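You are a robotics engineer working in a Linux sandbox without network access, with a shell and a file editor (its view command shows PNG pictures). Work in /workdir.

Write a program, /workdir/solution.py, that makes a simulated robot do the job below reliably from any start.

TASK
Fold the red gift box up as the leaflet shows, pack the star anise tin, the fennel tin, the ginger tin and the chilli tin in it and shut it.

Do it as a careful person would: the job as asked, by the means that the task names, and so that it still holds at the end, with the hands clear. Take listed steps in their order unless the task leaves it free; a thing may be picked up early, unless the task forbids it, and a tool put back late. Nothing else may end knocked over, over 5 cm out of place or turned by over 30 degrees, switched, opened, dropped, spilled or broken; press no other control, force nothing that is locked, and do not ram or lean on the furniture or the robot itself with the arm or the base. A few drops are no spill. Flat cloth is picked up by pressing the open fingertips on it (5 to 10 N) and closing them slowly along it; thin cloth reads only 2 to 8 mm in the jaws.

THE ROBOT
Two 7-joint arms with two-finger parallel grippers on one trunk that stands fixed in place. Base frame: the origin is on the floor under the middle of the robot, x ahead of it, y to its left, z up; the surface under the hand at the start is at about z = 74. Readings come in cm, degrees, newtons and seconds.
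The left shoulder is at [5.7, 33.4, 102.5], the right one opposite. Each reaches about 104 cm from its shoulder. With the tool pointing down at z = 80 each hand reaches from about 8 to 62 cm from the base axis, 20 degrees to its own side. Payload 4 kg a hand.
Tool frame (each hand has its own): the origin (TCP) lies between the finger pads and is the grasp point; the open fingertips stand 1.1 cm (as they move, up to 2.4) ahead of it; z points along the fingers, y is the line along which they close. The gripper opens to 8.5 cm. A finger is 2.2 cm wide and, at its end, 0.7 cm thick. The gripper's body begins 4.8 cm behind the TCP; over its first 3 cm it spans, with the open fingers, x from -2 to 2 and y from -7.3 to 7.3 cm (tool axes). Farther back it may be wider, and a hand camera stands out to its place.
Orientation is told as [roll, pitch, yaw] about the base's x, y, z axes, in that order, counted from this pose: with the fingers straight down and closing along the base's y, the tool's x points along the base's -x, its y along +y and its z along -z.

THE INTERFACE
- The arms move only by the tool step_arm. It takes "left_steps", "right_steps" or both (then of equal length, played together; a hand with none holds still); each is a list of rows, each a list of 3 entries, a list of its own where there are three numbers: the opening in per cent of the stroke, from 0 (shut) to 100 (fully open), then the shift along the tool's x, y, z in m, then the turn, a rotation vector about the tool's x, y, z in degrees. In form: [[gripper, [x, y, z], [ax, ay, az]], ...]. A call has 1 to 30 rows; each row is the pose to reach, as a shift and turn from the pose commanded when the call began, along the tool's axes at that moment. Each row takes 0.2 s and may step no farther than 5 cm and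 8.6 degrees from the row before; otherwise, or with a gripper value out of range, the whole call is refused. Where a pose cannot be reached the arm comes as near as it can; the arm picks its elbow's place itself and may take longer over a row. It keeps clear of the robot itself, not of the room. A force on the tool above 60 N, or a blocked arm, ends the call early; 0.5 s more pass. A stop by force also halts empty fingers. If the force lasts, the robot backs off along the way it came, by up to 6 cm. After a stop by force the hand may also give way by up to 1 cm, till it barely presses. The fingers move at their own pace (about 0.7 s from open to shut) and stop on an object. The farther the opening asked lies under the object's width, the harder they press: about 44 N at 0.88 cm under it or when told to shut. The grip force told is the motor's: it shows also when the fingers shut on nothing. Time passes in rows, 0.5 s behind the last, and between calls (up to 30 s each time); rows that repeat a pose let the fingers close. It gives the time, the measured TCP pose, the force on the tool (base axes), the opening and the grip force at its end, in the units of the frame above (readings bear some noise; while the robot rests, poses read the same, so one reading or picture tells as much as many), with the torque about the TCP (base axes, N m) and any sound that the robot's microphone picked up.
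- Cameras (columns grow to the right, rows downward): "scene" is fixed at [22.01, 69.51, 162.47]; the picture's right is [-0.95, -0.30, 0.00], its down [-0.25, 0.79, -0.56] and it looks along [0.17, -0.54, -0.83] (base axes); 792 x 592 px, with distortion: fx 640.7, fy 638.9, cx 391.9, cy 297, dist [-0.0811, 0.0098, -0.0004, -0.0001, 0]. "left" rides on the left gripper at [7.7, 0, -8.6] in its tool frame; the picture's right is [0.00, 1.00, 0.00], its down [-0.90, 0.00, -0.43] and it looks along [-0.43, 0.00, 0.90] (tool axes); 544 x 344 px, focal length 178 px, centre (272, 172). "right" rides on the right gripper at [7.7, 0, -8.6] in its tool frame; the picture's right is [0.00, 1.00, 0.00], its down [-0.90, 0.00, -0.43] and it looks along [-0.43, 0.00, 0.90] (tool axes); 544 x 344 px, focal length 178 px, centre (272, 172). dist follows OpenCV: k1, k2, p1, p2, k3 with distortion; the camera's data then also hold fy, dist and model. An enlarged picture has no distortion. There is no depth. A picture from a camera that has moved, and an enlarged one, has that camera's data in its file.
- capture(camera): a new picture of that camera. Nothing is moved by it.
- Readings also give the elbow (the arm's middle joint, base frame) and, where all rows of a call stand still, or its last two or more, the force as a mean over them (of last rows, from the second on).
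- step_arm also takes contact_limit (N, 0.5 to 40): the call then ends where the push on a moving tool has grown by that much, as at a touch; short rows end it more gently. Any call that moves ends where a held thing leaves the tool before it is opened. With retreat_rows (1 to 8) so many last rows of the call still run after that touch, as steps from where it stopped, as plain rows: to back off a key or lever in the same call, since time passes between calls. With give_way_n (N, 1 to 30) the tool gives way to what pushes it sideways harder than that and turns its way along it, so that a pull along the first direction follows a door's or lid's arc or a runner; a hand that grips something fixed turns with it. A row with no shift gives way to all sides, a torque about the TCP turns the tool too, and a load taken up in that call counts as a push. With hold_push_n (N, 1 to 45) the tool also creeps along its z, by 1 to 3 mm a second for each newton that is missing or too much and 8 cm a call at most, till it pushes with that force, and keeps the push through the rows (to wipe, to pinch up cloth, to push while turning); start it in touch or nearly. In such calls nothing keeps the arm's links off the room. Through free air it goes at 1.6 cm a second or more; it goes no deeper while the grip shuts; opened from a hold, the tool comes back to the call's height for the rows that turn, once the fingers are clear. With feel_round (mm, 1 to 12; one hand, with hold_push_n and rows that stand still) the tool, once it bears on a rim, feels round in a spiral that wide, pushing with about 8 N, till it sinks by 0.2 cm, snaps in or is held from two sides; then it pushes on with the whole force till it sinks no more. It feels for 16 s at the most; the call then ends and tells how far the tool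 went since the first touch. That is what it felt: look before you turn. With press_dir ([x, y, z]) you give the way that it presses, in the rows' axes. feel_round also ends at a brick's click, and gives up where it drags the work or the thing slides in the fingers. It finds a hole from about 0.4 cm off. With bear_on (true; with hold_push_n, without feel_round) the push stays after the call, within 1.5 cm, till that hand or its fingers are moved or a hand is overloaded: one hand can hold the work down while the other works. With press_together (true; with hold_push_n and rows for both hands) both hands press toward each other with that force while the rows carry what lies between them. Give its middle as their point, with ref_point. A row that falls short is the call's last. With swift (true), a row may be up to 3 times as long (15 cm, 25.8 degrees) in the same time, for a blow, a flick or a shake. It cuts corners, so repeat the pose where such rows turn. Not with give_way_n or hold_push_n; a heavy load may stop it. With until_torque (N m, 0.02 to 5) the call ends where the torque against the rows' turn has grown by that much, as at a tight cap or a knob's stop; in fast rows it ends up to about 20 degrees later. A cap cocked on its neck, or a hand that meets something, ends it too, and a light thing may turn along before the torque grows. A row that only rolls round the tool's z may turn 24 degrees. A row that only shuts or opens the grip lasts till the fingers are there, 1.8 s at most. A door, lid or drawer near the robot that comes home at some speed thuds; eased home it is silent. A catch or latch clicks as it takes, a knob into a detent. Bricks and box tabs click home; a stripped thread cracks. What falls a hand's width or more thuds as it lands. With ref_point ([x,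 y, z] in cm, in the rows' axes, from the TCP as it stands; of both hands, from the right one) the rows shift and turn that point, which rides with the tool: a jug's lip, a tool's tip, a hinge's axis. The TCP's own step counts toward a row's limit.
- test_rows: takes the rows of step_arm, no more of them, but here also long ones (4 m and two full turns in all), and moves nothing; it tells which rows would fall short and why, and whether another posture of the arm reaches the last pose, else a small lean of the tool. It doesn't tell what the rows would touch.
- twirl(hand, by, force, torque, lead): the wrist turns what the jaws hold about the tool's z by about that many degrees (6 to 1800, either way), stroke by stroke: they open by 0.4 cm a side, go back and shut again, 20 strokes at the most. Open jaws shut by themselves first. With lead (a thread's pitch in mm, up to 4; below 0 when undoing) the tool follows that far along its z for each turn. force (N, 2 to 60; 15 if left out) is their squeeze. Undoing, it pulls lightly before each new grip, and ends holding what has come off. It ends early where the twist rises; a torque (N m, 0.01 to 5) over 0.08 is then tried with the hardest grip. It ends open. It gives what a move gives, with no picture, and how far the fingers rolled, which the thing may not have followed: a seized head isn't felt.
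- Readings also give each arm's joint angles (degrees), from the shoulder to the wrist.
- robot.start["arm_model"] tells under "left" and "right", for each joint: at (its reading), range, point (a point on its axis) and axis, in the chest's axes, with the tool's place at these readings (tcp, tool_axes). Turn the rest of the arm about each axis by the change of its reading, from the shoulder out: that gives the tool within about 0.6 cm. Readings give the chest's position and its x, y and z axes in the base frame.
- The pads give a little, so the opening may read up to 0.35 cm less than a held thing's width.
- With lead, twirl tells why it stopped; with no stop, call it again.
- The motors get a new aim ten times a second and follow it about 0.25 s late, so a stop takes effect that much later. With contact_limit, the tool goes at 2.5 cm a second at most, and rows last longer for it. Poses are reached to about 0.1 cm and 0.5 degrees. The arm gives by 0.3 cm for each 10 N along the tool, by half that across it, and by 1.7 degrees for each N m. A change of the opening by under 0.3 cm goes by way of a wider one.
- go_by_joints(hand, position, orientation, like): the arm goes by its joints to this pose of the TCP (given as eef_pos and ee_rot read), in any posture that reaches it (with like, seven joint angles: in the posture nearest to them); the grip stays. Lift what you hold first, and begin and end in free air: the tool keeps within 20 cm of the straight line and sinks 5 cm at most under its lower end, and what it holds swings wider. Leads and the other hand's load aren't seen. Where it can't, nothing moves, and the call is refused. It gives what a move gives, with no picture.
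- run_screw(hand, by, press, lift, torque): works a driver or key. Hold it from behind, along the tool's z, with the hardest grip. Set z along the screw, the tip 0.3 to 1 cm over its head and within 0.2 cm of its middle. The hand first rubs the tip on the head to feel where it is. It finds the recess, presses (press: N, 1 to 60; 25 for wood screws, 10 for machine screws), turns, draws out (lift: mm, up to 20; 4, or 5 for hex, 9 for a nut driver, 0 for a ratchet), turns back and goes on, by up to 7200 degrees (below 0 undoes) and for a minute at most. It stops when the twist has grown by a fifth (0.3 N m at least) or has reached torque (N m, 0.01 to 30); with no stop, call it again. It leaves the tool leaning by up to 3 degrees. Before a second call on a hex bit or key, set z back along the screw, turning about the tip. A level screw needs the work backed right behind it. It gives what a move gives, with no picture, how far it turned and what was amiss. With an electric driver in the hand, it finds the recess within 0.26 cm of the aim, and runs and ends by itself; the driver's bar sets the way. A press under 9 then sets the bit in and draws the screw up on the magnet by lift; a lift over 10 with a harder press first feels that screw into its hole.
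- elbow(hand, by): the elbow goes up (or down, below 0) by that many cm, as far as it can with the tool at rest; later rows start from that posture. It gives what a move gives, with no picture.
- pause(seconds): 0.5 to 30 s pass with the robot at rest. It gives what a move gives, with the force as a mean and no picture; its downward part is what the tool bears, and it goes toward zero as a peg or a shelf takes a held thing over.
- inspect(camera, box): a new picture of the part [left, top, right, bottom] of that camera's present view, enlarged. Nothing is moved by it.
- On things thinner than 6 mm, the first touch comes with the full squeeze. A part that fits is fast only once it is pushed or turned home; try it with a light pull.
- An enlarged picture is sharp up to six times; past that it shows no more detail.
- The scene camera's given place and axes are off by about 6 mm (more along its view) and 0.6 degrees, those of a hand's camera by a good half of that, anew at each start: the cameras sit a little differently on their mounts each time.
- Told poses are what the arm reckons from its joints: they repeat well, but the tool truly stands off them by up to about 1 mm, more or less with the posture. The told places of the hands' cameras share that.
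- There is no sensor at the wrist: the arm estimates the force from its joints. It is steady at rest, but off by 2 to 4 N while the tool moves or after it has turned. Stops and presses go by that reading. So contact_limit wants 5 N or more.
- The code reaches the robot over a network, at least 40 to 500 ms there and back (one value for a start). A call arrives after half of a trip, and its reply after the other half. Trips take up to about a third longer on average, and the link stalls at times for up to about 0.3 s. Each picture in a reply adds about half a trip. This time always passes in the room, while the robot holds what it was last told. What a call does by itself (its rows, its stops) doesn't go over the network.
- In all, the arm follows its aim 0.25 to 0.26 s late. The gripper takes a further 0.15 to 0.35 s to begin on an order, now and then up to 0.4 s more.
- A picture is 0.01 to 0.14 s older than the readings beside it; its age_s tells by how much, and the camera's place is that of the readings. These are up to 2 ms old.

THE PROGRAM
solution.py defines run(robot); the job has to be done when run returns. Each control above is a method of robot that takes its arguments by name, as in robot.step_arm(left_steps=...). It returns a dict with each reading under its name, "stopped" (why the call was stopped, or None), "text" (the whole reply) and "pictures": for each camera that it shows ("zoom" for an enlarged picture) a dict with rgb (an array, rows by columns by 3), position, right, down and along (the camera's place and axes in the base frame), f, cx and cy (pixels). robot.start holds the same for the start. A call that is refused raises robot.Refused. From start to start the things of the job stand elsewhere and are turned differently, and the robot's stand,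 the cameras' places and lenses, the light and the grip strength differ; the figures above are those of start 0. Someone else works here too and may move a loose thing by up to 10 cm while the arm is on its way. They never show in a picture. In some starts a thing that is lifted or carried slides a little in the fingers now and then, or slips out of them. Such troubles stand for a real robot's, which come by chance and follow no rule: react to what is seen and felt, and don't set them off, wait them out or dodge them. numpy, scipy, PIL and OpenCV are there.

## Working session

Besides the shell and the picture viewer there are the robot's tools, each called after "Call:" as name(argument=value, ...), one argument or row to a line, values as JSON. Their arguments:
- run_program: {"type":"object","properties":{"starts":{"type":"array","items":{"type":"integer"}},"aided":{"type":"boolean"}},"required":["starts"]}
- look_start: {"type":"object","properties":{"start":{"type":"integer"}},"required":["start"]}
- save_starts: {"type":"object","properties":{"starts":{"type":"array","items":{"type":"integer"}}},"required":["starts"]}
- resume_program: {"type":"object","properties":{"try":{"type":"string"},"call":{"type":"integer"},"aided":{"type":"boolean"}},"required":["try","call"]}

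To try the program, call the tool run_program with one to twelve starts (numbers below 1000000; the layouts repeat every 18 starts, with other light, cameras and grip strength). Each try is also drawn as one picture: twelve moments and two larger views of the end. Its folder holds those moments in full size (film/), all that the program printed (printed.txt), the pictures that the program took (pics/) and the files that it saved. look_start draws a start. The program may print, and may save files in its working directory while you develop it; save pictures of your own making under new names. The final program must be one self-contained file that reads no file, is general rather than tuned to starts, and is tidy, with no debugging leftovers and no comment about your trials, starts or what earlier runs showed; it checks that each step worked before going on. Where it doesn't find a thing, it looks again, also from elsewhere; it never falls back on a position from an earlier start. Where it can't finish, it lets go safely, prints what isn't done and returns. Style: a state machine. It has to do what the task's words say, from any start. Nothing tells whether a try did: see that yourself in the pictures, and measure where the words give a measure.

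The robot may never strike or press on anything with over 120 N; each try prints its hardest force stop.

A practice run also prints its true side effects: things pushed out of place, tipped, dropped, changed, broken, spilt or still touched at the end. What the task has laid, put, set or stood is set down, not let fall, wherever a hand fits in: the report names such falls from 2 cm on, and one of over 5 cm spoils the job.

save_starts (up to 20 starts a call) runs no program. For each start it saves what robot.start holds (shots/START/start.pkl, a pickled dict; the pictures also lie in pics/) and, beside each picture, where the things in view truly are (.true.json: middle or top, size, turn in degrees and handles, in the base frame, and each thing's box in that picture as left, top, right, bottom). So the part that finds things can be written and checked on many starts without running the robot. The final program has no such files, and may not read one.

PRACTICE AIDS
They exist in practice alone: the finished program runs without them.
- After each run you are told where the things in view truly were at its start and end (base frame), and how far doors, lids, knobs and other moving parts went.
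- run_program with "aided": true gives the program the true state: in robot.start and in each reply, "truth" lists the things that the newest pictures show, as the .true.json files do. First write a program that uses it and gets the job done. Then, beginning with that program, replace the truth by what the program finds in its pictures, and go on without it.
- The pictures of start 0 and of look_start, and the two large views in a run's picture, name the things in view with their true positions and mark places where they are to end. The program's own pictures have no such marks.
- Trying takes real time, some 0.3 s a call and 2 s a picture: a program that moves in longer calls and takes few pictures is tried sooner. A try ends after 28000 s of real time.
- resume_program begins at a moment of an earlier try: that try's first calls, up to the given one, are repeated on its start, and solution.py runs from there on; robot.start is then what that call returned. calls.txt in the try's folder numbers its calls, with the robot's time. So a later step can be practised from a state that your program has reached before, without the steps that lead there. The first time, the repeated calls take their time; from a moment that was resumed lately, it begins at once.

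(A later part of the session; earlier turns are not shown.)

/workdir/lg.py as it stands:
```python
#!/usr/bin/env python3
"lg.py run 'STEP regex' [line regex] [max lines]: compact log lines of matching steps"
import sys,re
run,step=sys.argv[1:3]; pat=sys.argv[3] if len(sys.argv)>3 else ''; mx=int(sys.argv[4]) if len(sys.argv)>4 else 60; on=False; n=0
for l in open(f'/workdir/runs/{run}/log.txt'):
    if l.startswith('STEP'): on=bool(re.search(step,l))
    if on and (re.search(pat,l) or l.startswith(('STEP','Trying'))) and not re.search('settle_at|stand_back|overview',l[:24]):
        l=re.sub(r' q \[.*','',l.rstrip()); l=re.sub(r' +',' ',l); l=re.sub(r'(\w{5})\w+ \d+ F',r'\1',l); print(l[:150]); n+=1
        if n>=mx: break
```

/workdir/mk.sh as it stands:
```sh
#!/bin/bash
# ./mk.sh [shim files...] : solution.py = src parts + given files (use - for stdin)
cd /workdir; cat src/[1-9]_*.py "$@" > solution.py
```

Call:
resume_program(
  try="069_start204",
  call=132,
  aided=true,
)

```text
start 204: the program ran to its end; ended at 565 s after 74 calls; force stops 0; side effects: none; picture: runs/075_start204/film.png
truly, at the start (base frame, cm): red gift box middle [31.2, 26.7, 74.1], turned -91.0 degrees; star anise tin middle [42.8, -4.3, 76.0], turned -35.0 degrees; red gift box inside top [31.6, 26.7, 74.3], turned -91.0 degrees; fennel tin middle [35.0, -3.7, 76.0], turned -10.0 degrees; ginger tin middle [42.2, -12.1, 76.0], turned 15.0 degrees; chilli tin middle [34.4, -11.5, 76.0], turned 40.0 degrees; red gift box lid middle [49.4, 26.5, 74.1], turned to -0.0 degrees (shut 90.0, open 0.0); spice tray middle [38.6, -7.9, 74.6], turned -5.0 degrees; red gift box back wall middle [40.4, 26.6, 74.1], turned to -0.0 degrees (shut 90.0, open 0.0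); red gift box left lid wing middle [49.6, 37.9, 74.1], turned to 0.0 degrees (shut 90.0, open 0.0); red gift box tuck flap middle [58.1, 26.4, 74.1], turned to -0.0 degrees (shut 90.0, open 0.0); red gift box left back ear middle [40.4, 39.3, 74.1], turned to 0.0 degrees (shut 90.0, open 0.0); red gift box right lid wing middle [49.4, 15.0, 74.1], turned to 0.0 degrees (shut 90.0, open 0.0); red gift box right back ear middle [40.1, 13.8, 74.1], turned to 0.0 degrees (shut 90.0, open 0.0); red gift box left outer wall middle [31.3, 40.1, 74.1], turned to 0.0 degrees (shut 90.0, open 0.0); red t-shirt middle [63.8, -28.3, 78.8], its own corners (two of the hem, then the upper outer ends) [[73.2, -27.4, 74.7], [62.8, -30.2, 74.6], [71.9, -15.3, 75.6], [70.7, -34.2, 74.5]], the middle of its top edge [52.8, -25.0, 74.9], 12% lying open
truly, at the end (base frame, cm): red gift box middle [43.2, 29.7, 74.2], turned -90.0 degrees; star anise tin middle [42.8, -4.3, 76.0], turned -35.0 degrees; red gift box inside top [43.6, 29.7, 74.3], turned -90.0 degrees; fennel tin middle [35.0, -3.7, 76.0], turned -10.0 degrees; ginger tin middle [42.2, -12.1, 76.0], turned 15.0 degrees; chilli tin middle [34.4, -11.5, 76.0], turned 40.0 degrees; red gift box left lid wing middle [55.0, 41.1, 85.0], turned to 0.4 degrees (shut 90.0, open 0.0); red gift box right lid wing middle [54.9, 18.2, 85.0], turned to 0.5 degrees (shut 90.0, open 0.0); red gift box left front ear middle [39.8, 40.1, 77.1], turned to 80.8 degrees (shut 90.0, open 0.0); red gift box left back ear middle [48.3, 39.9, 78.0], turned to 84.3 degrees (shut 90.0, open 0.0); red gift box right front ear middle [39.7, 19.3, 77.1], turned to 81.5 degrees (shut 90.0, open 0.0); red gift box left inner wall middle [43.3, 49.8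, 74.2], turned to 0.7 degrees (shut 90.0, open 0.0); red gift box left wall top middle [43.3, 46.5, 74.2], turned to -0.8 degrees (shut 90.0, open 0.0); red gift box right back ear middle [48.2, 19.6, 78.0], turned to 88.2 degrees (shut 90.0, open 0.0); red gift box left outer wall middle [43.3, 43.1, 74.2], turned to 0.1 degrees (shut 90.0, open 0.0); red gift box right inner wall middle [43.1, 9.6, 74.2], turned to 0.7 degrees (shut 90.0, open 0.0)
truly, parts that move: red gift box lid turns from 90 (shut) to 0 (open) degrees: -0 at the start, -0 to -0 on the way, 0 at the end; red gift box back wall turns from 90 (shut) to 0 (open) degrees: -0 at the start, -0 to 64 on the way, 62.7 at the end; red gift box left lid wing turns from 90 (shut) to 0 (open) degrees: 0 at the start, 0 to 0.4 on the way, 0.4 at the end; red gift box tuck flap turns from 90 (shut) to 0 (open) degrees: -0 at the start, -0 to -0 on the way, -0 at the end; red gift box left back ear turns from 90 (shut) to 0 (open) degrees: 0 at the start, 0 to 154.7 on the way, 84.3 at the end; red gift box right lid wing turns from 90 (shut) to 0 (open) degrees: 0 at the start, 0 to 0.5 on the way, 0.5 at the end; red gift box right back ear turns from 90 (shut) to 0 (open) degrees: 0 at the start, -0.8 to 158.7 on the way, 88.2 at the end; red gift box left outer wall turns from 90 (shut) to 0 (open) degrees: 0 at the start, 0 to 0.1 on the way, 0.1 at the end
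```

```bash
cd /workdir && ./lg.py 075_start204 EAR 'finish' | cut -c1-260 | head -30; grep END runs/075_start204/printed.txt | cut -c1-400; sed -n '/def fold_ear/,/^    def [a-z_]*(self/p' src/5_steps.py | head -70
```

```text
STEP EAR left front call 140 t 372.7
 finish 159 share 0.87 miss 79/73328 err [0.18 0.14 0.33] | lfe=81 rfe=-43 x=43.2 y=29.8 yaw=-91.1
 finish 159 share 0.86 miss 79/73368 err [0.18 0.14 0.33] | lfe=81 rfe=-43 x=43.2 y=29.8 yaw=-91.1
STEP EAR left back call 159 t 426.6
 finish 177 share 0.85 miss 66/86103 err [0.15 0.18 0.31] | lfe=81 lbe=84 rfe=-43 x=43.2 y=29.7 yaw=-91.1
STEP EAR right front call 177 t 477.1
 finish 194 share 0.86 miss 50/82030 err [0.19 0.18 0.13] | lfe=81 lbe=84 rfe=82 x=43.2 y=29.7 yaw=-90.5
 finish 194 share 0.86 miss 50/81932 err [0.19 0.18 0.14] | lfe=81 lbe=84 rfe=82 x=43.2 y=29.7 yaw=-90.5
STEP EAR right back call 194 t 524.1
 finish 210 share 0.86 miss 12/84301 err [0.15 0.19 0.3 ] | lfe=81 lbe=84 rfe=82 rbe=88 x=43.2 y=29.7 yaw=-90.5
 finish 210 share 0.87 miss 12/84130 err [0.15 0.19 0.3 ] | lfe=81 lbe=84 rfe=82 rbe=88 x=43.2 y=29.7 yaw=-90.5
    def fold_ear(self, side, end):
        """Push an ear in from the side while the other hand holds the far side panel."""
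        box, out = self.box, SIGN[side] * U
        # A front ear is stroked upward at first, or its lower edge would dig into the side panel.
        heights = {"front": ((0, 65, 120), (1.4, 2.7, 0.7)), "back": ((40, 110), (2.4, 0.7))}[end]

        def push(angle):
            toward = swing(out, -SIGN[end] * V, np.interp(angle, (90, 150), (0, 70)))
            axes = leaning(toward, np.interp(angle, (40, 110), (62, 18)), -out)
            corners = TIP_CORNERS @ axes.T
            ear = ear_flap(side, end, box[end], np.interp(angle, *heights))
            along, normal = ear.along(max(angle, 0)), ear.normal(max(angle, 0))
            tip = (ear.point(angle, EAR, 0) - along * np.interp(angle, (0, 90), (1.9, 1.3))
                   - normal * (CARD / 2 + (corners @ normal).max()))
            tip[2] = max(tip[2], 0.6 - corners[:, 2].min())
            return box.pose(tip, axes)

        name = f"{side} {end} ear"
        first = min(box[name] - 28, 40)
        holder = box.pose(-19 * out + UP * CARD, tool_axes(-UP, -V - U))
        self.approach((OTHER[side], holder.shifted(UP * 5)), (side, push(first).backed(6), push(90)))
        self.expected = {name: 84}
        self.hold(OTHER[side], holder, 33, brace=-SIGN[end] * V)
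        self.hands.move(side, *map(push, span(first, 157, 7.5)), step=2, rest=4)
        self.hands.move(side, *map(push, span(157, 60, 7.5)), push(60).backed(9), step=2)
        self.hands.move(OTHER[side], holder.shifted(UP * 10))

    def side_finger(self, side, contact, lean, roll=0, opening=0.0, thickness=0.75):
```

```bash
cd /workdir && cat lg.py; ls runs | tail -50 | tr '\n' ' '
```

```text
#!/usr/bin/env python3
"lg.py run 'STEP regex' [line regex] [max lines]: compact log lines of matching steps"
import sys,re
run,step=sys.argv[1:3]; pat=sys.argv[3] if len(sys.argv)>3 else ''; mx=int(sys.argv[4]) if len(sys.argv)>4 else 60; on=False; n=0
for l in open(f'/workdir/runs/{run}/log.txt'):
    if l.startswith('STEP'): on=bool(re.search(step,l))
    if on and (re.search(pat,l) or l.startswith(('STEP','Trying'))) and not re.search('settle_at|stand_back|overview',l[:24]):
        l=re.sub(r' q \[.*','',l.rstrip()); l=re.sub(r' +',' ',l); l=re.sub(r'(\w{5})\w+ \d+ F',r'\1',l); print(l[:150]); n+=1
        if n>=mx: break
063_start24 063_start31 063_start34 064_start36 064_start37 064_start38 064_start40 064_start41 064_start42 064_start43 064_start45 064_start46 064_start48 064_start52 064_start53 065_start37 066_start37 067_start101 067_start103 067_start104 067_start105 067_start108 067_start109 067_start110 067_start111 067_start112 067_start114 067_start116 067_start125 068_start111 068_start116 069_start201 069_start203 069_start204 069_start205 069_start206 069_start207 069_start208 069_start209 069_start210 069_start214 069_start219 069_start224 070_start203 070_start204 071_start204 072_start204 073_start204 074_start204 075_start204 
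```

```bash
cd /workdir && for s in 36 37 38 40 41 42 43 45 46 48 52 53; do echo -n "$s: "; ./lg.py 064_start$s 'EAR right back' 'finish' | tail -1 | sed 's/.*| //' ; done; echo; ./lg.py 070_start204 'EAR' 'finish' | sed 's/.*| //' | head -20; echo; grep -n -A12 'STEP EAR left front' runs/075_start204/log.txt | cut -c1-220 | head -40
```

```text
36: lfe=86 lbe=87 rfe=83 rbe=88 x=43.4 y=28.1 yaw=-91.1
37: lfe=83 lbe=85 rfe=82 rbe=85 x=43.3 y=28.1 yaw=-90.6
38: lfe=84 lbe=84 rfe=81 rbe=85 x=43.5 y=28.0 yaw=-90.6
40: lfe=84 lbe=84 rfe=82 rbe=84 x=43.6 y=28.0 yaw=-91.1
41: lfe=82 lbe=85 rfe=82 rbe=84 x=43.2 y=28.1 yaw=-90.5
42: lfe=88 lbe=85 rfe=82 rbe=85 x=43.8 y=30.2 yaw=-91.5
43: lfe=85 lbe=84 rfe=82 rbe=85 x=43.6 y=28.0 yaw=-91.1
45: lfe=86 lbe=85 rfe=82 rbe=86 x=43.6 y=28.0 yaw=-91.1
46: lfe=83 lbe=87 rfe=81 rbe=87 x=43.3 y=28.1 yaw=-91.1
48: lfe=84 lbe=85 rfe=82 rbe=85 x=43.5 y=28.2 yaw=-90.6
52: lfe=82 lbe=84 rfe=81 rbe=87 x=43.4 y=28.1 yaw=-90.6
53: lfe=88 lbe=84 rfe=82 rbe=85 x=43.8 y=27.9 yaw=-91.7

STEP EAR left front call 136 t 373.7
lfe=88 rfe=-43 x=44.0 y=30.0 yaw=-92.5
lfe=88 rfe=-43 x=44.0 y=30.0 yaw=-92.5
STEP EAR left back call 152 t 418.1
lfe=88 lbe=84 rfe=-43 x=44.0 y=30.0 yaw=-92.3
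STEP EAR right front call 168 t 465.8
lfe=88 lbe=84 rfe=82 x=44.0 y=30.0 yaw=-92.3
STEP EAR right back call 183 t 507.1
lfe=88 lbe=84 rfe=82 rbe=86 x=44.0 y=30.0 yaw=-92.3

4:STEP EAR left front call 140 t 372.7
5-  . 141 s r approach 1030 F [0 0 2] w 0.0 23.2 F=96 B=61 rfe=-43 x=43.1 y=29.8 yaw=-90.0  q [59, 49, 17, 76, -15, 57, 96]
6-  . 142 s l approach 1030 F [2 0 1] w 0.0 25.7 lfe=-43 rfe=-43 x=43.1 y=29.8 yaw=-90.0  q [-84, 63, -47, 99, 3, 73, 79]
7-  . 143 s l approach 1030 F [3 0 2] w 0.0 25.7 lfe=-43 rfe=-43 x=43.1 y=29.8 yaw=-90.0  q [-93, 80, -60, 96, 18, 77, 118]
8-  approach 145 share 0.77 miss 391/113708 err [0.03 0.17 0.1 ]  |  
9-  . 146 s r hold 1041 F [1 1 2] w 0.0 22.3 lfe=-43 rfe=-43 x=43.1 y=29.8 yaw=-90.0  q [59, 53, 17, 77, -17, 53, 97]
10-  . 147 s r press 458 F [-8 -8 32] w 0.0 21.8 lfe=-43 rfe=-43 x=43.1 y=29.9 yaw=-90.0  q [58, 53, 16, 78, -17, 51, 97]
11-  . 148 s r press 458 F [-2 -2 32] w 0.0 22.2 lfe=-43 rfe=-43 x=43.1 y=29.9 yaw=-90.0  q [58, 53, 16, 78, -17, 50, 97]
12-  . 149 s r press 458 F [-2 -2 33] w 0.0 22.3 lfe=-43 rfe=-43 x=43.1 y=29.9 yaw=-90.0  q [58, 53, 16, 79, -17, 50, 97]
13-  . 150 s r press 458 F [-1 -1 32] w 0.0 22.0 lfe=-43 rfe=-43 x=43.1 y=29.9 yaw=-90.0  q [58, 53, 16, 79, -17, 50, 97]
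14-  . 151 s l fold_ear 1271 F [2 3 0] w 0.0 25.8 lfe=117 lbe=5 rfe=-43 x=43.3 y=29.9 yaw=-90.6  q [-48, 53, -47, 106, 31, 51, 78]
15-  . 152 s l fold_ear 1271 F [3 1 2] w 0.0 25.7 F=90 lfe=152 lbe=5 rfe=-43 x=43.3 y=29.9 yaw=-90.6  q [-36, 52, -42, 105, 32, 56, 68]
16-  . 153 s l fold_ear 1272 F [2 0 1] w 0.0 25.8 lfe=81 lbe=5 rfe=-43 x=43.3 y=29.9 yaw=-90.6  q [-80, 71, -62, 84, 16, 79, 112]
```

```bash
cd /workdir && ./mk.sh && cp solution.py dev/final_c.py && md5sum solution.py && python3 -c "import solution" && grep -n -i -E 'truth|open\(|pickle|start [0-9]|run [0-9]' solution.py | head
```

```text
5b507b80e09809e53fe9d7520b29beb7  solution.py
```

Call:
run_program(
  starts=[306,307,308,309,310,311,312,314,319,320,321,323],
)

```text
start 306: the program ran to its end; ended at 1211 s after 450 calls; force stops 0; side effects: none; picture: runs/076_start306/film.png
truly, at the start (base frame, cm): red gift box middle [38.5, 24.1, 74.1], turned -105.0 degrees; star anise tin middle [36.9, -6.5, 76.0], turned -14.0 degrees; red gift box inside top [38.9, 24.0, 74.3], turned -105.0 degrees; fennel tin middle [29.4, -8.6, 76.0], turned 11.0 degrees; ginger tin middle [39.0, -14.0, 76.0], turned 36.0 degrees; chilli tin middle [31.5, -16.1, 76.0], turned 61.0 degrees; red t-shirt middle [68.8, -28.2, 78.8], its own corners (two of the hem, then the upper outer ends) [[78.2, -27.4, 74.7], [67.8, -30.1, 74.6], [76.9, -15.3, 75.6], [75.7, -34.2, 74.5]], the middle of its top edge [57.8, -25.0, 74.9], 12% lying open; red gift box back wall middle [47.4, 21.7, 74.1], turned to -0.0 degrees (shut 90.0, open 0.0); spice tray middle [34.2, -11.3, 74.6], turned 16.0 degrees; red gift box lid middle [56.1, 19.3, 74.1], turned to -0.0 degrees (shut 90.0, open 0.0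); red gift box left back ear middle [50.6, 34.0, 74.1], turned to 0.0 degrees (shut 90.0, open 0.0); red gift box left lid wing middle [59.2, 30.3, 74.1], turned to 0.0 degrees (shut 90.0, open 0.0); red gift box left outer wall middle [42.0, 37.0, 74.1], turned to 0.0 degrees (shut 90.0, open 0.0); red gift box right back ear middle [43.9, 9.4, 74.1], turned to 0.0 degrees (shut 90.0, open 0.0); red gift box right lid wing middle [53.2, 8.2, 74.1], turned to 0.0 degrees (shut 90.0, open 0.0); red gift box tuck flap middle [64.5, 17.0, 74.1], turned to -0.0 degrees (shut 90.0, open 0.0)
truly, at the end (base frame, cm): red gift box middle [44.0, 16.3, 74.1], turned -90.0 degrees; red gift box right wall top middle [44.0, 6.3, 80.3], turned to 89.3 degrees (shut 90.0, open 0.0); red gift box left wall top middle [44.0, 26.3, 80.2], turned to 92.0 degrees (shut 90.0, open 0.0); red gift box right front ear middle [40.3, 6.3, 77.3], turned to 89.5 degrees (shut 90.0, open 0.0); red gift box right lid wing middle [43.9, 7.1, 77.8], turned to 90.7 degrees (shut 90.0, open 0.0); red gift box right outer wall middle [44.0, 6.0, 77.2], turned to 89.5 degrees (shut 90.0, open 0.0); red gift box left front ear middle [40.4, 26.3, 77.3], turned to 89.5 degrees (shut 90.0, open 0.0); red gift box left lid wing middle [44.0, 25.5, 77.8], turned to 89.4 degrees (shut 90.0, open 0.0); red gift box left outer wall middle [44.0, 26.7, 77.2], turned to 89.6 degrees (shut 90.0, open 0.0); red gift box left inner wall middle [44.0, 26.0, 77.2], turned to 87.3 degrees (shut 90.0, open 0.0); spice tray middle [34.2, -11.3, 74.6], turned 16.0 degrees; red gift box lid middle [44.0, 16.3, 80.1], turned to 90.4 degrees (shut 90.0, open 0.0); red gift box tuck flap middle [38.1, 16.3, 77.2],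 turned to 89.0 degrees (shut 90.0, open 0.0); red gift box front wall middle [37.6, 16.3, 77.2], turned to 86.1 degrees (shut 90.0, open 0.0); red gift box back wall middle [50.1, 16.3, 77.2], turned to 91.2 degrees (shut 90.0, open 0.0); red t-shirt middle [68.8, -28.2, 78.8], its own corners (two of the hem, then the upper outer ends) [[78.2, -27.4, 74.7], [67.8, -30.1, 74.6], [76.9, -15.3, 75.6], [75.7, -34.2, 74.5]], the middle of its top edge [57.8, -25.0, 74.9], 12% lying open
truly, parts that move: red gift box back wall turns from 90 (shut) to 0 (open) degrees: -0 at the start, -0.1 to 91.2 on the way, 91.2 at the end; red gift box lid turns from 90 (shut) to 0 (open) degrees: -0 at the start, -39.7 to 90.4 on the way, 90.4 at the end; red gift box left back ear turns from 90 (shut) to 0 (open) degrees: 0 at the start, -24.9 to 153.9 on the way, 89.5 at the end; red gift box left lid wing turns from 90 (shut) to 0 (open) degrees: 0 at the start, 0 to 164.6 on the way, 89.4 at the end; red gift box left outer wall turns from 90 (shut) to 0 (open) degrees: 0 at the start, 0 to 90.5 on the way, 89.6 at the end; red gift box right back ear turns from 90 (shut) to 0 (open) degrees: 0 at the start, -5.3 to 154.4 on the way, 89.6 at the end; red gift box right lid wing turns from 90 (shut) to 0 (open) degrees: 0 at the start, -1.3 to 162.6 on the way, 90.7 at the end; red gift box tuck flap turns from 90 (shut) to 0 (open) degrees: -0 at the start, -0.6 to 108.9 on the way, 89 at the end
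The box is folded, packed and shut.

start 307: the program ran to its end; ended at 1324 s after 452 calls; force stops 0; side effects: none; picture: runs/076_start307/film.png
truly, at the start (base frame, cm): red gift box middle [44.5, 18.3, 74.1], turned -59.0 degrees; star anise tin middle [46.5, -30.0, 76.0], turned -102.0 degrees; red gift box inside top [44.8, 18.5, 74.3], turned -59.0 degrees; fennel tin middle [44.0, -22.6, 76.0], turned -77.0 degrees; ginger tin middle [39.1, -32.4, 76.0], turned -52.0 degrees; chilli tin middle [36.6, -25.0, 76.0], turned -27.0 degrees; red t-shirt middle [73.8, -33.2, 78.8], its own corners (two of the hem, then the upper outer ends) [[83.2, -32.4, 74.7], [72.8, -35.1, 74.6], [81.9, -20.3, 75.6], [80.7, -39.2, 74.5]], the middle of its top edge [62.8, -30.0, 74.9], 12% lying open; spice tray middle [41.6, -27.5, 74.6], turned -72.0 degrees; red gift box right outer wall middle [51.5, 6.8, 74.1], turned to 0.0 degrees (shut 90.0, open 0.0); red gift box right front ear middle [43.4, 2.7, 74.1], turned to -0.0 degrees (shut 90.0, open 0.0); red gift box front wall middle [36.6, 13.5, 74.1], turned to 0.0 degrees (shut 90.0, open 0.0); red gift box right wall top middle [53.2, 4.0, 74.1], turned to 0.0 degrees (shut 90.0, open 0.0); washing tub middle [84.0, -31.0, 78.2], turned -90.0 degrees; red gift box right inner wall middle [55.0, 1.1, 74.1], turned to 0.0 degrees (shut 90.0, open 0.0); red gift box right back ear middle [58.9, 12.1, 74.1], turned to 0.0 degrees (shut 90.0, open 0.0); red gift box back wall middle [52.3, 23.1, 74.1], turned to -0.0 degrees (shut 90.0, open 0.0)
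truly, at the end (base frame, cm): red gift box middle [44.1, 16.4, 74.1], turned -90.0 degrees; red gift box right wall top middle [44.1, 6.4, 80.2], turned to 91.5 degrees (shut 90.0, open 0.0); red gift box left wall top middle [44.2, 26.4, 80.2], turned to 92.4 degrees (shut 90.0, open 0.0); red gift box right lid wing middle [44.1, 7.2, 77.8], turned to 89.9 degrees (shut 90.0, open 0.0); red gift box right outer wall middle [44.1, 6.1, 77.2], turned to 89.5 degrees (shut 90.0, open 0.0); red gift box right front ear middle [40.6, 6.4, 77.2], turned to 89.5 degrees (shut 90.0, open 0.0); red gift box right inner wall middle [44.1, 6.8, 77.2], turned to 87.9 degrees (shut 90.0, open 0.0); red gift box left lid wing middle [44.2, 25.6, 77.8], turned to 89.6 degrees (shut 90.0, open 0.0); red gift box left outer wall middle [44.2, 26.8, 77.2], turned to 89.6 degrees (shut 90.0, open 0.0); red gift box left inner wall middle [44.2, 26.1, 77.2], turned to 86.9 degrees (shut 90.0, open 0.0); red gift box lid middle [44.2, 16.4, 80.0], turned to 91.0 degrees (shut 90.0, open 0.0); red gift box front wall middle [37.9, 16.5, 77.2], turned to 88.0 degrees (shut 90.0, open 0.0); red gift box tuck flap middle [38.3, 16.5, 77.1], turned to 88.6 degrees (shut 90.0, open 0.0); red gift box back wall middle [50.2, 16.4, 77.2], turned to 91.2 degrees (shut 90.0, open 0.0); spice tray middle [41.6, -27.5, 74.6], turned -72.0 degrees
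truly, parts that move: red gift box right outer wall turns from 90 (shut) to 0 (open) degrees: 0 at the start, 0 to 90.5 on the way, 89.5 at the end; red gift box right front ear turns from 90 (shut) to 0 (open) degrees: -0 at the start, -75 to 152.9 on the way, 89.5 at the end; red gift box front wall turns from 90 (shut) to 0 (open) degrees: 0 at the start, 0 to 161.4 on the way, 88 at the end; red gift box right wall top turns from 90 (shut) to 0 (open) degrees: 0 at the start, -0.8 to 98.4 on the way, 91.5 at the end; red gift box right inner wall turns from 90 (shut) to 0 (open) degrees: 0 at the start, 0 to 110.5 on the way, 87.9 at the end; red gift box right back ear turns from 90 (shut) to 0 (open) degrees: 0 at the start, -4.8 to 154.5 on the way, 89.6 at the end; red gift box back wall turns from 90 (shut) to 0 (open) degrees: -0 at the start, -0.1 to 91.2 on the way, 91.2 at the end; red gift box left outer wall turns from 90 (shut) to 0 (open) degrees: 0 at the start, -0.1 to 90.4 on the way, 89.6 at the end
The box is folded, packed and shut.

start 308: the program ran to its end; ended at 1315 s after 447 calls; force stops 0; side effects: none; picture: runs/076_start308/film.png
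truly, at the start (base frame, cm): red gift box middle [33.5, 16.3, 74.1], turned -82.0 degrees; star anise tin middle [32.7, -30.1, 76.0], turned -170.0 degrees; red gift box inside top [33.9, 16.3, 74.3], turned -82.0 degrees; fennel tin middle [38.6, -25.1, 76.0], turned -145.0 degrees; ginger tin middle [27.6, -24.2, 76.0], turned -120.0 degrees; chilli tin middle [33.6, -19.2, 76.0], turned -95.0 degrees; red t-shirt middle [63.8, -33.2, 78.8], its own corners (two of the hem, then the upper outer ends) [[73.2, -32.4, 74.7], [62.8, -35.1, 74.6], [71.9, -20.3, 75.6], [70.7, -39.2, 74.5]], the middle of its top edge [52.8, -30.0, 74.9], 12% lying open; washing tub middle [74.0, -31.0, 78.2], turned -90.0 degrees; red gift box right lid wing middle [53.3, 7.5, 74.1], turned to 0.0 degrees (shut 90.0, open 0.0); red gift box right back ear middle [44.3, 5.0, 74.1], turned to 0.0 degrees (shut 90.0, open 0.0); red gift box lid middle [51.6, 18.9, 74.1], turned to -0.0 degrees (shut 90.0, open 0.0); red gift box tuck flap middle [60.2, 20.1, 74.1], turned to -0.0 degrees (shut 90.0, open 0.0); red gift box back wall middle [42.6, 17.6, 74.1], turned to -0.0 degrees (shut 90.0, open 0.0); leaflet middle [77.8, 21.2, 87.3], turned -85.0 degrees; red gift box right outer wall middle [35.4, 3.0, 74.1], turned to 0.0 degrees (shut 90.0, open 0.0); blue t-shirt middle [84.7, -30.3, 79.0], its own corners (two of the hem, then the upper outer ends) [[74.8, -26.1, 74.6], [78.0, -27.9, 74.5], [75.0, -34.3, 77.4], [75.0, -32.9, 74.8]], the middle of its top edge [90.5, -32.5, 82.2], 12% lying open
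truly, at the end (base frame, cm): red gift box middle [44.2, 16.0, 74.1], turned -90.0 degrees; red gift box right wall top middle [44.2, 6.0, 80.3], turned to 83.9 degrees (shut 90.0, open 0.0); red gift box left wall top middle [44.2, 26.1, 80.2], turned to 92.2 degrees (shut 90.0, open 0.0); red gift box right front ear middle [40.6, 6.0, 77.2], turned to 89.5 degrees (shut 90.0, open 0.0); red gift box right lid wing middle [44.1, 6.9, 77.8], turned to 90.5 degrees (shut 90.0, open 0.0); red gift box right outer wall middle [44.1, 5.7, 77.2], turned to 89.6 degrees (shut 90.0, open 0.0); red gift box right inner wall middle [44.2, 6.4, 77.3], turned to 95.4 degrees (shut 90.0, open 0.0); red gift box left lid wing middle [44.2, 25.2, 77.8], turned to 90.4 degrees (shut 90.0, open 0.0); red gift box left front ear middle [40.6, 26.1, 77.2], turned to 89.5 degrees (shut 90.0, open 0.0); red gift box left outer wall middle [44.2, 26.4, 77.2], turned to 89.6 degrees (shut 90.0, open 0.0); red gift box left inner wall middle [44.2, 25.7, 77.2], turned to 87.1 degrees (shut 90.0, open 0.0); red gift box lid middle [44.2, 16.0, 80.1], turned to 90.6 degrees (shut 90.0, open 0.0); red gift box tuck flap middle [38.3, 16.1, 77.1], turned to 88.9 degrees (shut 90.0, open 0.0); red gift box front wall middle [37.9, 16.1, 77.2], turned to 86.8 degrees (shut 90.0, open 0.0); red gift box back wall middle [50.3, 16.0, 77.2], turned to 91.2 degrees (shut 90.0, open 0.0); spice tray middle [33.1, -24.6, 74.6], turned -140.0 degrees
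truly, parts that move: red gift box right lid wing turns from 90 (shut) to 0 (open) degrees: 0 at the start, -1.5 to 162.9 on the way, 90.5 at the end; red gift box right back ear turns from 90 (shut) to 0 (open) degrees: 0 at the start, -5.6 to 155.4 on the way, 89.6 at the end; red gift box lid turns from 90 (shut) to 0 (open) degrees: -0 at the start, -39.4 to 90.6 on the way, 90.6 at the end; red gift box tuck flap turns from 90 (shut) to 0 (open) degrees: -0 at the start, -0.3 to 108.8 on the way, 88.9 at the end; red gift box back wall turns from 90 (shut) to 0 (open) degrees: -0 at the start, -0.1 to 91.3 on the way, 91.2 at the end; red gift box right outer wall turns from 90 (shut) to 0 (open) degrees: 0 at the start, -0.1 to 90.5 on the way, 89.6 at the end; red gift box left lid wing turns from 90 (shut) to 0 (open) degrees: 0 at the start, 0 to 164 on the way, 90.4 at the end; red gift box left back ear turns from 90 (shut) to 0 (open) degrees: 0 at the start, -24.5 to 154.1 on the way, 89.5 at the end
The box is folded, packed and shut.

start 309: the program ran to its end; ended at 1287 s after 449 calls; force stops 0; side effects: none; picture: runs/076_start309/film.png
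truly, at the start (base frame, cm): red gift box middle [47.7, 26.7, 74.1], turned 35.0 degrees; star anise tin middle [42.5, -29.5, 76.0], turned -118.0 degrees; red gift box inside top [47.5, 27.0, 74.3], turned 35.0 degrees; fennel tin middle [42.1, -21.7, 76.0], turned -93.0 degrees; ginger tin middle [34.7, -29.8, 76.0], turned -68.0 degrees; chilli tin middle [34.4, -22.0, 76.0], turned -43.0 degrees; red gift box front wall middle [53.0, 19.2, 74.1], turned to 0.0 degrees (shut 90.0, open 0.0); red gift box left front ear middle [42.5, 12.0, 74.1], turned to -0.0 degrees (shut 90.0, open 0.0); red gift box left outer wall middle [36.7, 19.0, 74.1], turned to 0.0 degrees (shut 90.0, open 0.0); red gift box right front ear middle [63.3, 26.6, 74.1], turned to -0.0 degrees (shut 90.0, open 0.0); red gift box back wall middle [42.4, 34.2, 74.1], turned to -0.0 degrees (shut 90.0, open 0.0); red gift box right outer wall middle [58.7, 34.4, 74.1], turned to 0.0 degrees (shut 90.0, open 0.0); red gift box left wall top middle [34.0, 17.1, 74.1], turned to 0.0 degrees (shut 90.0, open 0.0); red gift box left back ear middle [32.1, 26.8, 74.1], turned to 0.0 degrees (shut 90.0, open 0.0); red gift box right wall top middle [61.5, 36.3, 74.1], turned to 0.0 degrees (shut 90.0, open 0.0); red t-shirt middle [63.8, -28.2, 78.8], its own corners (two of the hem, then the upper outer ends) [[73.2, -27.4, 74.7], [62.8, -30.1, 74.6], [71.9, -15.3, 75.6], [70.7, -34.2, 74.5]], the middle of its top edge [52.8, -25.0, 74.9], 12% lying open
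truly, at the end (base frame, cm): red gift box middle [44.0, 16.0, 74.1], turned -90.0 degrees; red gift box right wall top middle [44.0, 6.0, 80.2], turned to 90.9 degrees (shut 90.0, open 0.0); red gift box left wall top middle [44.0, 26.0, 80.2], turned to 92.1 degrees (shut 90.0, open 0.0); red gift box right front ear middle [40.4, 6.0, 77.2], turned to 89.5 degrees (shut 90.0, open 0.0); red gift box right outer wall middle [44.0, 5.6, 77.2], turned to 89.5 degrees (shut 90.0, open 0.0); red gift box right lid wing middle [44.0, 6.9, 77.8], turned to 91.6 degrees (shut 90.0, open 0.0); red gift box right inner wall middle [44.0, 6.4, 77.2], turned to 88.5 degrees (shut 90.0, open 0.0); red gift box left front ear middle [40.5, 26.0, 77.2], turned to 89.5 degrees (shut 90.0, open 0.0); red gift box left lid wing middle [44.0, 25.2, 77.8], turned to 90.9 degrees (shut 90.0, open 0.0); red gift box left outer wall middle [44.0, 26.3, 77.2], turned to 89.6 degrees (shut 90.0, open 0.0); red gift box left inner wall middle [44.0, 25.6, 77.2], turned to 87.2 degrees (shut 90.0, open 0.0); red gift box lid middle [44.0, 16.0, 80.0], turned to 90.9 degrees (shut 90.0, open 0.0); red gift box front wall middle [37.7, 16.0, 77.2], turned to 87.2 degrees (shut 90.0, open 0.0); red gift box tuck flap middle [38.1, 16.0, 77.1], turned to 88.6 degrees (shut 90.0, open 0.0); red gift box back wall middle [50.1, 16.0, 77.2], turned to 91.3 degrees (shut 90.0, open 0.0); spice tray middle [38.4, -25.8, 74.6], turned -88.0 degrees
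truly, parts that move: red gift box front wall turns from 90 (shut) to 0 (open) degrees: 0 at the start, 0 to 161.3 on the way, 87.2 at the end; red gift box left front ear turns from 90 (shut) to 0 (open) degrees: -0 at the start, -74.7 to 151.6 on the way, 89.5 at the end; red gift box left outer wall turns from 90 (shut) to 0 (open) degrees: 0 at the start, -0.1 to 90.5 on the way, 89.6 at the end; red gift box right front ear turns from 90 (shut) to 0 (open) degrees: -0 at the start, -74.7 to 153.1 on the way, 89.5 at the end; red gift box back wall turns from 90 (shut) to 0 (open) degrees: -0 at the start, -0.1 to 91.3 on the way, 91.3 at the end; red gift box right outer wall turns from 90 (shut) to 0 (open) degrees: 0 at the start, -0.3 to 90.5 on the way, 89.5 at the end; red gift box left wall top turns from 90 (shut) to 0 (open) degrees: 0 at the start, -1.1 to 99.3 on the way, 92.1 at the end; red gift box left back ear turns from 90 (shut) to 0 (open) degrees: 0 at the start, -24.6 to 152.7 on the way, 89.5 at the end
The box is folded, packed and shut.

start 310: the program ran to its end; ended at 1241 s after 452 calls; force stops 0; side effects: none; picture: runs/076_start310/film.png
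truly, at the start (base frame, cm): red gift box middle [43.6, 14.6, 74.1], turned -124.0 degrees; star anise tin middle [42.5, -41.2, 76.0], turned -163.0 degrees; red gift box inside top [44.0, 14.4, 74.3], turned -124.0 degrees; fennel tin middle [47.9, -35.5, 76.0], turned -138.0 degrees; ginger tin middle [36.8, -35.8, 76.0], turned -113.0 degrees; chilli tin middle [42.2, -30.1, 76.0], turned -88.0 degrees; spice tray middle [42.3, -35.7, 74.6], turned -133.0 degrees; red gift box back wall middle [51.3, 9.5, 74.1], turned to -0.0 degrees (shut 90.0, open 0.0); red gift box right back ear middle [44.1, -1.0, 74.1], turned to 0.0 degrees (shut 90.0, open 0.0); red gift box right outer wall middle [36.2, 3.5, 74.1], turned to 0.0 degrees (shut 90.0, open 0.0); red gift box right wall top middle [34.3, 0.7, 74.1], turned to 0.0 degrees (shut 90.0, open 0.0); red gift box lid middle [58.8, 4.5, 74.1], turned to -0.0 degrees (shut 90.0, open 0.0); red gift box right lid wing middle [52.5, -5.1, 74.1], turned to 0.0 degrees (shut 90.0, open 0.0); red gift box right inner wall middle [32.4, -2.1, 74.1], turned to 0.0 degrees (shut 90.0, open 0.0); red gift box front wall middle [36.0, 19.7, 74.1], turned to 0.0 degrees (shut 90.0, open 0.0); red gift box right front ear middle [29.0, 9.1, 74.1], turned to -0.0 degrees (shut 90.0, open 0.0)
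truly, at the end (base frame, cm): red gift box middle [44.1, 16.1, 74.1], turned -91.0 degrees; red gift box right wall top middle [44.1, 6.1, 80.3], turned to 90.3 degrees (shut 90.0, open 0.0); red gift box left wall top middle [44.2, 26.1, 80.2], turned to 92.3 degrees (shut 90.0, open 0.0); red gift box right lid wing middle [44.0, 7.0, 77.9], turned to 91.5 degrees (shut 90.0, open 0.0); red gift box right front ear middle [40.5, 6.1, 77.2], turned to 89.5 degrees (shut 90.0, open 0.0); red gift box right outer wall middle [44.0, 5.7, 77.2], turned to 89.5 degrees (shut 90.0, open 0.0); red gift box right inner wall middle [44.1, 6.5, 77.2], turned to 89.0 degrees (shut 90.0, open 0.0); red gift box left lid wing middle [44.2, 25.3, 77.9], turned to 91.1 degrees (shut 90.0, open 0.0); red gift box left front ear middle [40.7, 26.1, 77.2], turned to 89.5 degrees (shut 90.0, open 0.0); red gift box left outer wall middle [44.2, 26.5, 77.2], turned to 89.6 degrees (shut 90.0, open 0.0); red gift box left inner wall middle [44.2, 25.7, 77.2], turned to 87.0 degrees (shut 90.0, open 0.0); red gift box lid middle [44.2, 16.1, 80.2], turned to 89.6 degrees (shut 90.0, open 0.0); red gift box tuck flap middle [38.2, 16.1, 77.4], turned to 89.9 degrees (shut 90.0, open 0.0); red gift box front wall middle [37.8, 16.2, 77.2], turned to 86.9 degrees (shut 90.0, open 0.0); red gift box back wall middle [50.2, 16.0, 77.2], turned to 91.2 degrees (shut 90.0, open 0.0); spice tray middle [42.3, -35.7, 74.6], turned -133.0 degrees
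truly, parts that move: red gift box back wall turns from 90 (shut) to 0 (open) degrees: -0 at the start, -0.1 to 91.3 on the way, 91.2 at the end; red gift box right back ear turns from 90 (shut) to 0 (open) degrees: 0 at the start, -5 to 156.1 on the way, 89.6 at the end; red gift box right outer wall turns from 90 (shut) to 0 (open) degrees: 0 at the start, -0.3 to 90.4 on the way, 89.5 at the end; red gift box right wall top turns from 90 (shut) to 0 (open) degrees: 0 at the start, -0.9 to 98.2 on the way, 90.3 at the end; red gift box lid turns from 90 (shut) to 0 (open) degrees: -0 at the start, -39.3 to 89.6 on the way, 89.6 at the end; red gift box right lid wing turns from 90 (shut) to 0 (open) degrees: 0 at the start, -0.3 to 164.6 on the way, 91.5 at the end; red gift box right inner wall turns from 90 (shut) to 0 (open) degrees: 0 at the start, 0 to 111.1 on the way, 89 at the end; red gift box front wall turns from 90 (shut) to 0 (open) degrees: 0 at the start, 0 to 161.3 on the way, 86.9 at the end
The box is folded, packed and shut.

start 311: the program ran to its end; ended at 1394 s after 451 calls; force stops 0; side effects: none; picture: runs/076_start311/film.png
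truly, at the start (base frame, cm): red gift box middle [46.0, 31.6, 74.1], turned -83.0 degrees; star anise tin middle [50.6, -23.6, 76.0], turned -164.0 degrees; red gift box inside top [46.4, 31.7, 74.3], turned -83.0 degrees; fennel tin middle [56.1, -18.0, 76.0], turned -139.0 degrees; ginger tin middle [45.0, -18.1, 76.0], turned -114.0 degrees; chilli tin middle [50.5, -12.5, 76.0], turned -89.0 degrees; spice tray middle [50.5, -18.0, 74.6], turned -134.0 degrees; red gift box right outer wall middle [47.5, 18.3, 74.1], turned to 0.0 degrees (shut 90.0, open 0.0); red gift box right wall top middle [47.9, 15.0, 74.1], turned to 0.0 degrees (shut 90.0, open 0.0); red gift box right back ear middle [56.5, 20.1, 74.1], turned to 0.0 degrees (shut 90.0, open 0.0); red gift box right inner wall middle [48.3, 11.7, 74.1], turned to 0.0 degrees (shut 90.0, open 0.0); red gift box right front ear middle [38.5, 17.9, 74.1], turned to -0.0 degrees (shut 90.0, open 0.0); red gift box back wall middle [55.1, 32.7, 74.1], turned to -0.0 degrees (shut 90.0, open 0.0); red gift box right lid wing middle [65.5, 22.4, 74.1], turned to 0.0 degrees (shut 90.0, open 0.0); red gift box front wall middle [36.8, 30.5, 74.1], turned to 0.0 degrees (shut 90.0, open 0.0); red t-shirt middle [78.8, -23.2, 78.8], its own corners (two of the hem, then the upper outer ends) [[88.2, -22.4, 74.7], [77.8, -25.1, 74.6], [86.9, -10.3, 75.6], [85.7, -29.2, 74.5]], the middle of its top edge [67.8, -20.0, 74.9], 12% lying open
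truly, at the end (base frame, cm): red gift box middle [44.0, 16.3, 74.1], turned -90.0 degrees; red gift box right wall top middle [44.0, 6.3, 80.2], turned to 90.6 degrees (shut 90.0, open 0.0); red gift box left wall top middle [44.0, 26.3, 80.2], turned to 92.2 degrees (shut 90.0, open 0.0); red gift box right lid wing middle [44.0, 7.1, 77.8], turned to 89.5 degrees (shut 90.0, open 0.0); red gift box right front ear middle [40.4, 6.3, 77.2], turned to 89.5 degrees (shut 90.0, open 0.0); red gift box right outer wall middle [44.0, 5.9, 77.2], turned to 89.5 degrees (shut 90.0, open 0.0); red gift box left lid wing middle [44.0, 25.5, 77.9], turned to 90.8 degrees (shut 90.0, open 0.0); red gift box left front ear middle [40.5, 26.3, 77.2], turned to 89.5 degrees (shut 90.0, open 0.0); red gift box left outer wall middle [44.0, 26.6, 77.2], turned to 89.6 degrees (shut 90.0, open 0.0); red gift box left inner wall middle [44.0, 25.9, 77.2], turned to 87.1 degrees (shut 90.0, open 0.0); red gift box lid middle [44.0, 16.3, 80.1], turned to 90.1 degrees (shut 90.0, open 0.0); red gift box tuck flap middle [38.1, 16.3, 77.3], turned to 89.4 degrees (shut 90.0, open 0.0); red gift box front wall middle [37.7, 16.3, 77.2], turned to 87.3 degrees (shut 90.0, open 0.0); red gift box back wall middle [50.1, 16.3, 77.2], turned to 91.2 degrees (shut 90.0, open 0.0); spice tray middle [50.5, -18.0, 74.6], turned -134.0 degrees
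truly, parts that move: red gift box right outer wall turns from 90 (shut) to 0 (open) degrees: 0 at the start, -1.4 to 90.5 on the way, 89.5 at the end; red gift box right wall top turns from 90 (shut) to 0 (open) degrees: 0 at the start, -0.9 to 98.3 on the way, 90.6 at the end; red gift box right back ear turns from 90 (shut) to 0 (open) degrees: 0 at the start, -5.2 to 156.5 on the way, 89.6 at the end; red gift box right inner wall turns from 90 (shut) to 0 (open) degrees: 0 at the start, 0 to 110.2 on the way, 88.8 at the end; red gift box right front ear turns from 90 (shut) to 0 (open) degrees: -0 at the start, -73.8 to 152.9 on the way, 89.5 at the end; red gift box back wall turns from 90 (shut) to 0 (open) degrees: -0 at the start, -0.1 to 91.3 on the way, 91.2 at the end; red gift box right lid wing turns from 90 (shut) to 0 (open) degrees: 0 at the start, -0.4 to 163.1 on the way, 89.5 at the end; red gift box front wall turns from 90 (shut) to 0 (open) degrees: 0 at the start, 0 to 161 on the way, 87.3 at the end
The box is folded, packed and shut.

start 312: the program ran to its end; ended at 1296 s after 452 calls; force stops 0; side effects: none; picture: runs/076_start312/film.png
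truly, at the start (base frame, cm): red gift box middle [31.2, 26.7, 74.1], turned -91.0 degrees; star anise tin middle [42.8, -4.3, 76.0], turned -35.0 degrees; red gift box inside top [31.6, 26.7, 74.3], turned -91.0 degrees; fennel tin middle [35.0, -3.7, 76.0], turned -10.0 degrees; ginger tin middle [42.2, -12.1, 76.0], turned 15.0 degrees; chilli tin middle [34.4, -11.4, 76.0], turned 40.0 degrees; spice tray middle [38.6, -7.9, 74.6], turned -5.0 degrees; red gift box lid middle [49.4, 26.5, 74.1], turned to -0.0 degrees (shut 90.0, open 0.0); red gift box back wall middle [40.4, 26.6, 74.1], turned to -0.0 degrees (shut 90.0, open 0.0); red gift box tuck flap middle [58.1, 26.4, 74.1], turned to -0.0 degrees (shut 90.0, open 0.0); red gift box left lid wing middle [49.6, 38.0, 74.1], turned to 0.0 degrees (shut 90.0, open 0.0); red gift box right lid wing middle [49.4, 15.0, 74.1], turned to 0.0 degrees (shut 90.0, open 0.0); red gift box right inner wall middle [31.0, 6.6, 74.1], turned to 0.0 degrees (shut 90.0, open 0.0); red gift box left back ear middle [40.3, 39.3, 74.1], turned to 0.0 degrees (shut 90.0, open 0.0); red gift box right back ear middle [40.1, 13.9, 74.1], turned to 0.0 degrees (shut 90.0, open 0.0); red gift box right wall top middle [31.0, 9.9, 74.1], turned to 0.0 degrees (shut 90.0, open 0.0)
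truly, at the end (base frame, cm): red gift box middle [44.1, 16.0, 74.1], turned -90.0 degrees; red gift box right wall top middle [44.0, 5.9, 80.3], turned to 89.9 degrees (shut 90.0, open 0.0); red gift box left wall top middle [44.2, 26.0, 80.2], turned to 92.2 degrees (shut 90.0, open 0.0); red gift box right front ear middle [40.4, 6.0, 77.2], turned to 89.5 degrees (shut 90.0, open 0.0); red gift box right lid wing middle [44.0, 6.8, 77.8], turned to 91.4 degrees (shut 90.0, open 0.0); red gift box right outer wall middle [44.0, 5.6, 77.2], turned to 89.5 degrees (shut 90.0, open 0.0); red gift box right inner wall middle [44.0, 6.3, 77.2], turned to 89.4 degrees (shut 90.0, open 0.0); red gift box left front ear middle [40.6, 26.0, 77.2], turned to 89.5 degrees (shut 90.0, open 0.0); red gift box left lid wing middle [44.2, 25.2, 77.8], turned to 89.9 degrees (shut 90.0, open 0.0); red gift box left outer wall middle [44.2, 26.3, 77.2], turned to 89.6 degrees (shut 90.0, open 0.0); red gift box left inner wall middle [44.2, 25.6, 77.2], turned to 87.2 degrees (shut 90.0, open 0.0); spice tray middle [38.6, -7.9, 74.6], turned -5.0 degrees; red gift box lid middle [44.1, 16.0, 80.0], turned to 90.8 degrees (shut 90.0, open 0.0); red gift box tuck flap middle [38.2, 16.0, 77.1], turned to 88.7 degrees (shut 90.0, open 0.0); red gift box front wall middle [37.8, 16.0, 77.2], turned to 86.9 degrees (shut 90.0, open 0.0); red gift box back wall middle [50.2, 15.9, 77.2], turned to 91.2 degrees (shut 90.0, open 0.0)
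truly, parts that move: red gift box lid turns from 90 (shut) to 0 (open) degrees: -0 at the start, -39.4 to 90.8 on the way, 90.8 at the end; red gift box back wall turns from 90 (shut) to 0 (open) degrees: -0 at the start, -0.1 to 91.3 on the way, 91.2 at the end; red gift box tuck flap turns from 90 (shut) to 0 (open) degrees: -0 at the start, -0.2 to 108.7 on the way, 88.7 at the end; red gift box left lid wing turns from 90 (shut) to 0 (open) degrees: 0 at the start, 0 to 164.1 on the way, 89.9 at the end; red gift box right lid wing turns from 90 (shut) to 0 (open) degrees: 0 at the start, -0.4 to 164 on the way, 91.4 at the end; red gift box right inner wall turns from 90 (shut) to 0 (open) degrees: 0 at the start, 0 to 110.8 on the way, 89.4 at the end; red gift box left back ear turns from 90 (shut) to 0 (open) degrees: 0 at the start, -24.7 to 154.9 on the way, 89.5 at the end; red gift box right back ear turns from 90 (shut) to 0 (open) degrees: 0 at the start, -4.9 to 156.9 on the way, 89.6 at the end
The box is folded, packed and shut.

start 314: the program ran to its end; ended at 1376 s after 454 calls; force stops 0; side effects: none; picture: runs/076_start314/film.png
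truly, at the start (base frame, cm): red gift box middle [49.9, 16.7, 74.1], turned 27.0 degrees; star anise tin middle [38.6, -21.4, 76.0], turned 22.0 degrees; red gift box inside top [49.7, 17.1, 74.3], turned 27.0 degrees; fennel tin middle [33.8, -27.5, 76.0], turned 47.0 degrees; ginger tin middle [44.8, -26.2, 76.0], turned 72.0 degrees; chilli tin middle [40.0, -32.3, 76.0], turned 97.0 degrees; red gift box left front ear middle [42.6, 2.9, 74.1], turned to -0.0 degrees (shut 90.0, open 0.0); red gift box front wall middle [54.0, 8.5, 74.1], turned to 0.0 degrees (shut 90.0, open 0.0); red gift box left outer wall middle [37.9, 10.7, 74.1], turned to 0.0 degrees (shut 90.0, open 0.0); red gift box left wall top middle [34.9, 9.2, 74.1], turned to 0.0 degrees (shut 90.0, open 0.0); red gift box left inner wall middle [31.9, 7.7, 74.1], turned to 0.0 degrees (shut 90.0, open 0.0); spice tray middle [39.3, -26.9, 74.6], turned 52.0 degrees; red gift box left back ear middle [34.4, 19.1, 74.1], turned to 0.0 degrees (shut 90.0, open 0.0); red gift box back wall middle [45.7, 25.0, 74.1], turned to -0.0 degrees (shut 90.0, open 0.0); red t-shirt middle [68.8, -38.2, 78.8], its own corners (two of the hem, then the upper outer ends) [[78.2, -37.4, 74.7], [67.8, -40.1, 74.6], [76.9, -25.3, 75.6], [75.7, -44.2, 74.5]], the middle of its top edge [57.8, -35.0, 74.9], 12% lying open; red gift box right front ear middle [65.3, 14.4, 74.1], turned to -0.0 degrees (shut 90.0, open 0.0)
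truly, at the end (base frame, cm): red gift box middle [44.1, 16.0, 74.1], turned -90.0 degrees; red gift box right wall top middle [44.0, 6.0, 80.3], turned to 89.4 degrees (shut 90.0, open 0.0); red gift box left wall top middle [44.1, 26.0, 80.2], turned to 92.2 degrees (shut 90.0, open 0.0); red gift box right front ear middle [40.5, 6.0, 77.2], turned to 89.5 degrees (shut 90.0, open 0.0); red gift box right outer wall middle [44.0, 5.7, 77.2], turned to 89.5 degrees (shut 90.0, open 0.0); red gift box right lid wing middle [44.0, 6.9, 77.8], turned to 92.1 degrees (shut 90.0, open 0.0); red gift box left front ear middle [40.6, 26.0, 77.2], turned to 89.5 degrees (shut 90.0, open 0.0); red gift box left lid wing middle [44.1, 25.2, 77.8], turned to 90.7 degrees (shut 90.0, open 0.0); red gift box left outer wall middle [44.2, 26.4, 77.2], turned to 89.6 degrees (shut 90.0, open 0.0); red gift box left inner wall middle [44.1, 25.6, 77.2], turned to 87.1 degrees (shut 90.0, open 0.0); red gift box lid middle [44.1, 16.0, 80.0], turned to 90.7 degrees (shut 90.0, open 0.0); red gift box tuck flap middle [38.2, 16.0, 77.1], turned to 88.8 degrees (shut 90.0, open 0.0); red gift box front wall middle [37.8, 16.0, 77.2], turned to 87.0 degrees (shut 90.0, open 0.0); red gift box back wall middle [50.2, 16.0, 77.2], turned to 91.2 degrees (shut 90.0, open 0.0); spice tray middle [39.3, -26.9, 74.6], turned 52.0 degrees
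truly, parts that move: red gift box left front ear turns from 90 (shut) to 0 (open) degrees: -0 at the start, -74.3 to 153.5 on the way, 89.5 at the end; red gift box front wall turns from 90 (shut) to 0 (open) degrees: 0 at the start, 0 to 161.2 on the way, 87 at the end; red gift box left outer wall turns from 90 (shut) to 0 (open) degrees: 0 at the start, -0.1 to 90.5 on the way, 89.6 at the end; red gift box left wall top turns from 90 (shut) to 0 (open) degrees: 0 at the start, -0.9 to 99 on the way, 92.2 at the end; red gift box left inner wall turns from 90 (shut) to 0 (open) degrees: 0 at the start, 0 to 110.4 on the way, 87.1 at the end; red gift box left back ear turns from 90 (shut) to 0 (open) degrees: 0 at the start, -24.8 to 154.6 on the way, 89.5 at the end; red gift box back wall turns from 90 (shut) to 0 (open) degrees: -0 at the start, -0.1 to 91.2 on the way, 91.2 at the end; red gift box right front ear turns from 90 (shut) to 0 (open) degrees: -0 at the start, -74.3 to 153 on the way, 89.5 at the end
The box is folded, packed and shut.

start 319: the program ran to its end; ended at 1324 s after 446 calls; force stops 0; side effects: none; picture: runs/076_start319/film.png
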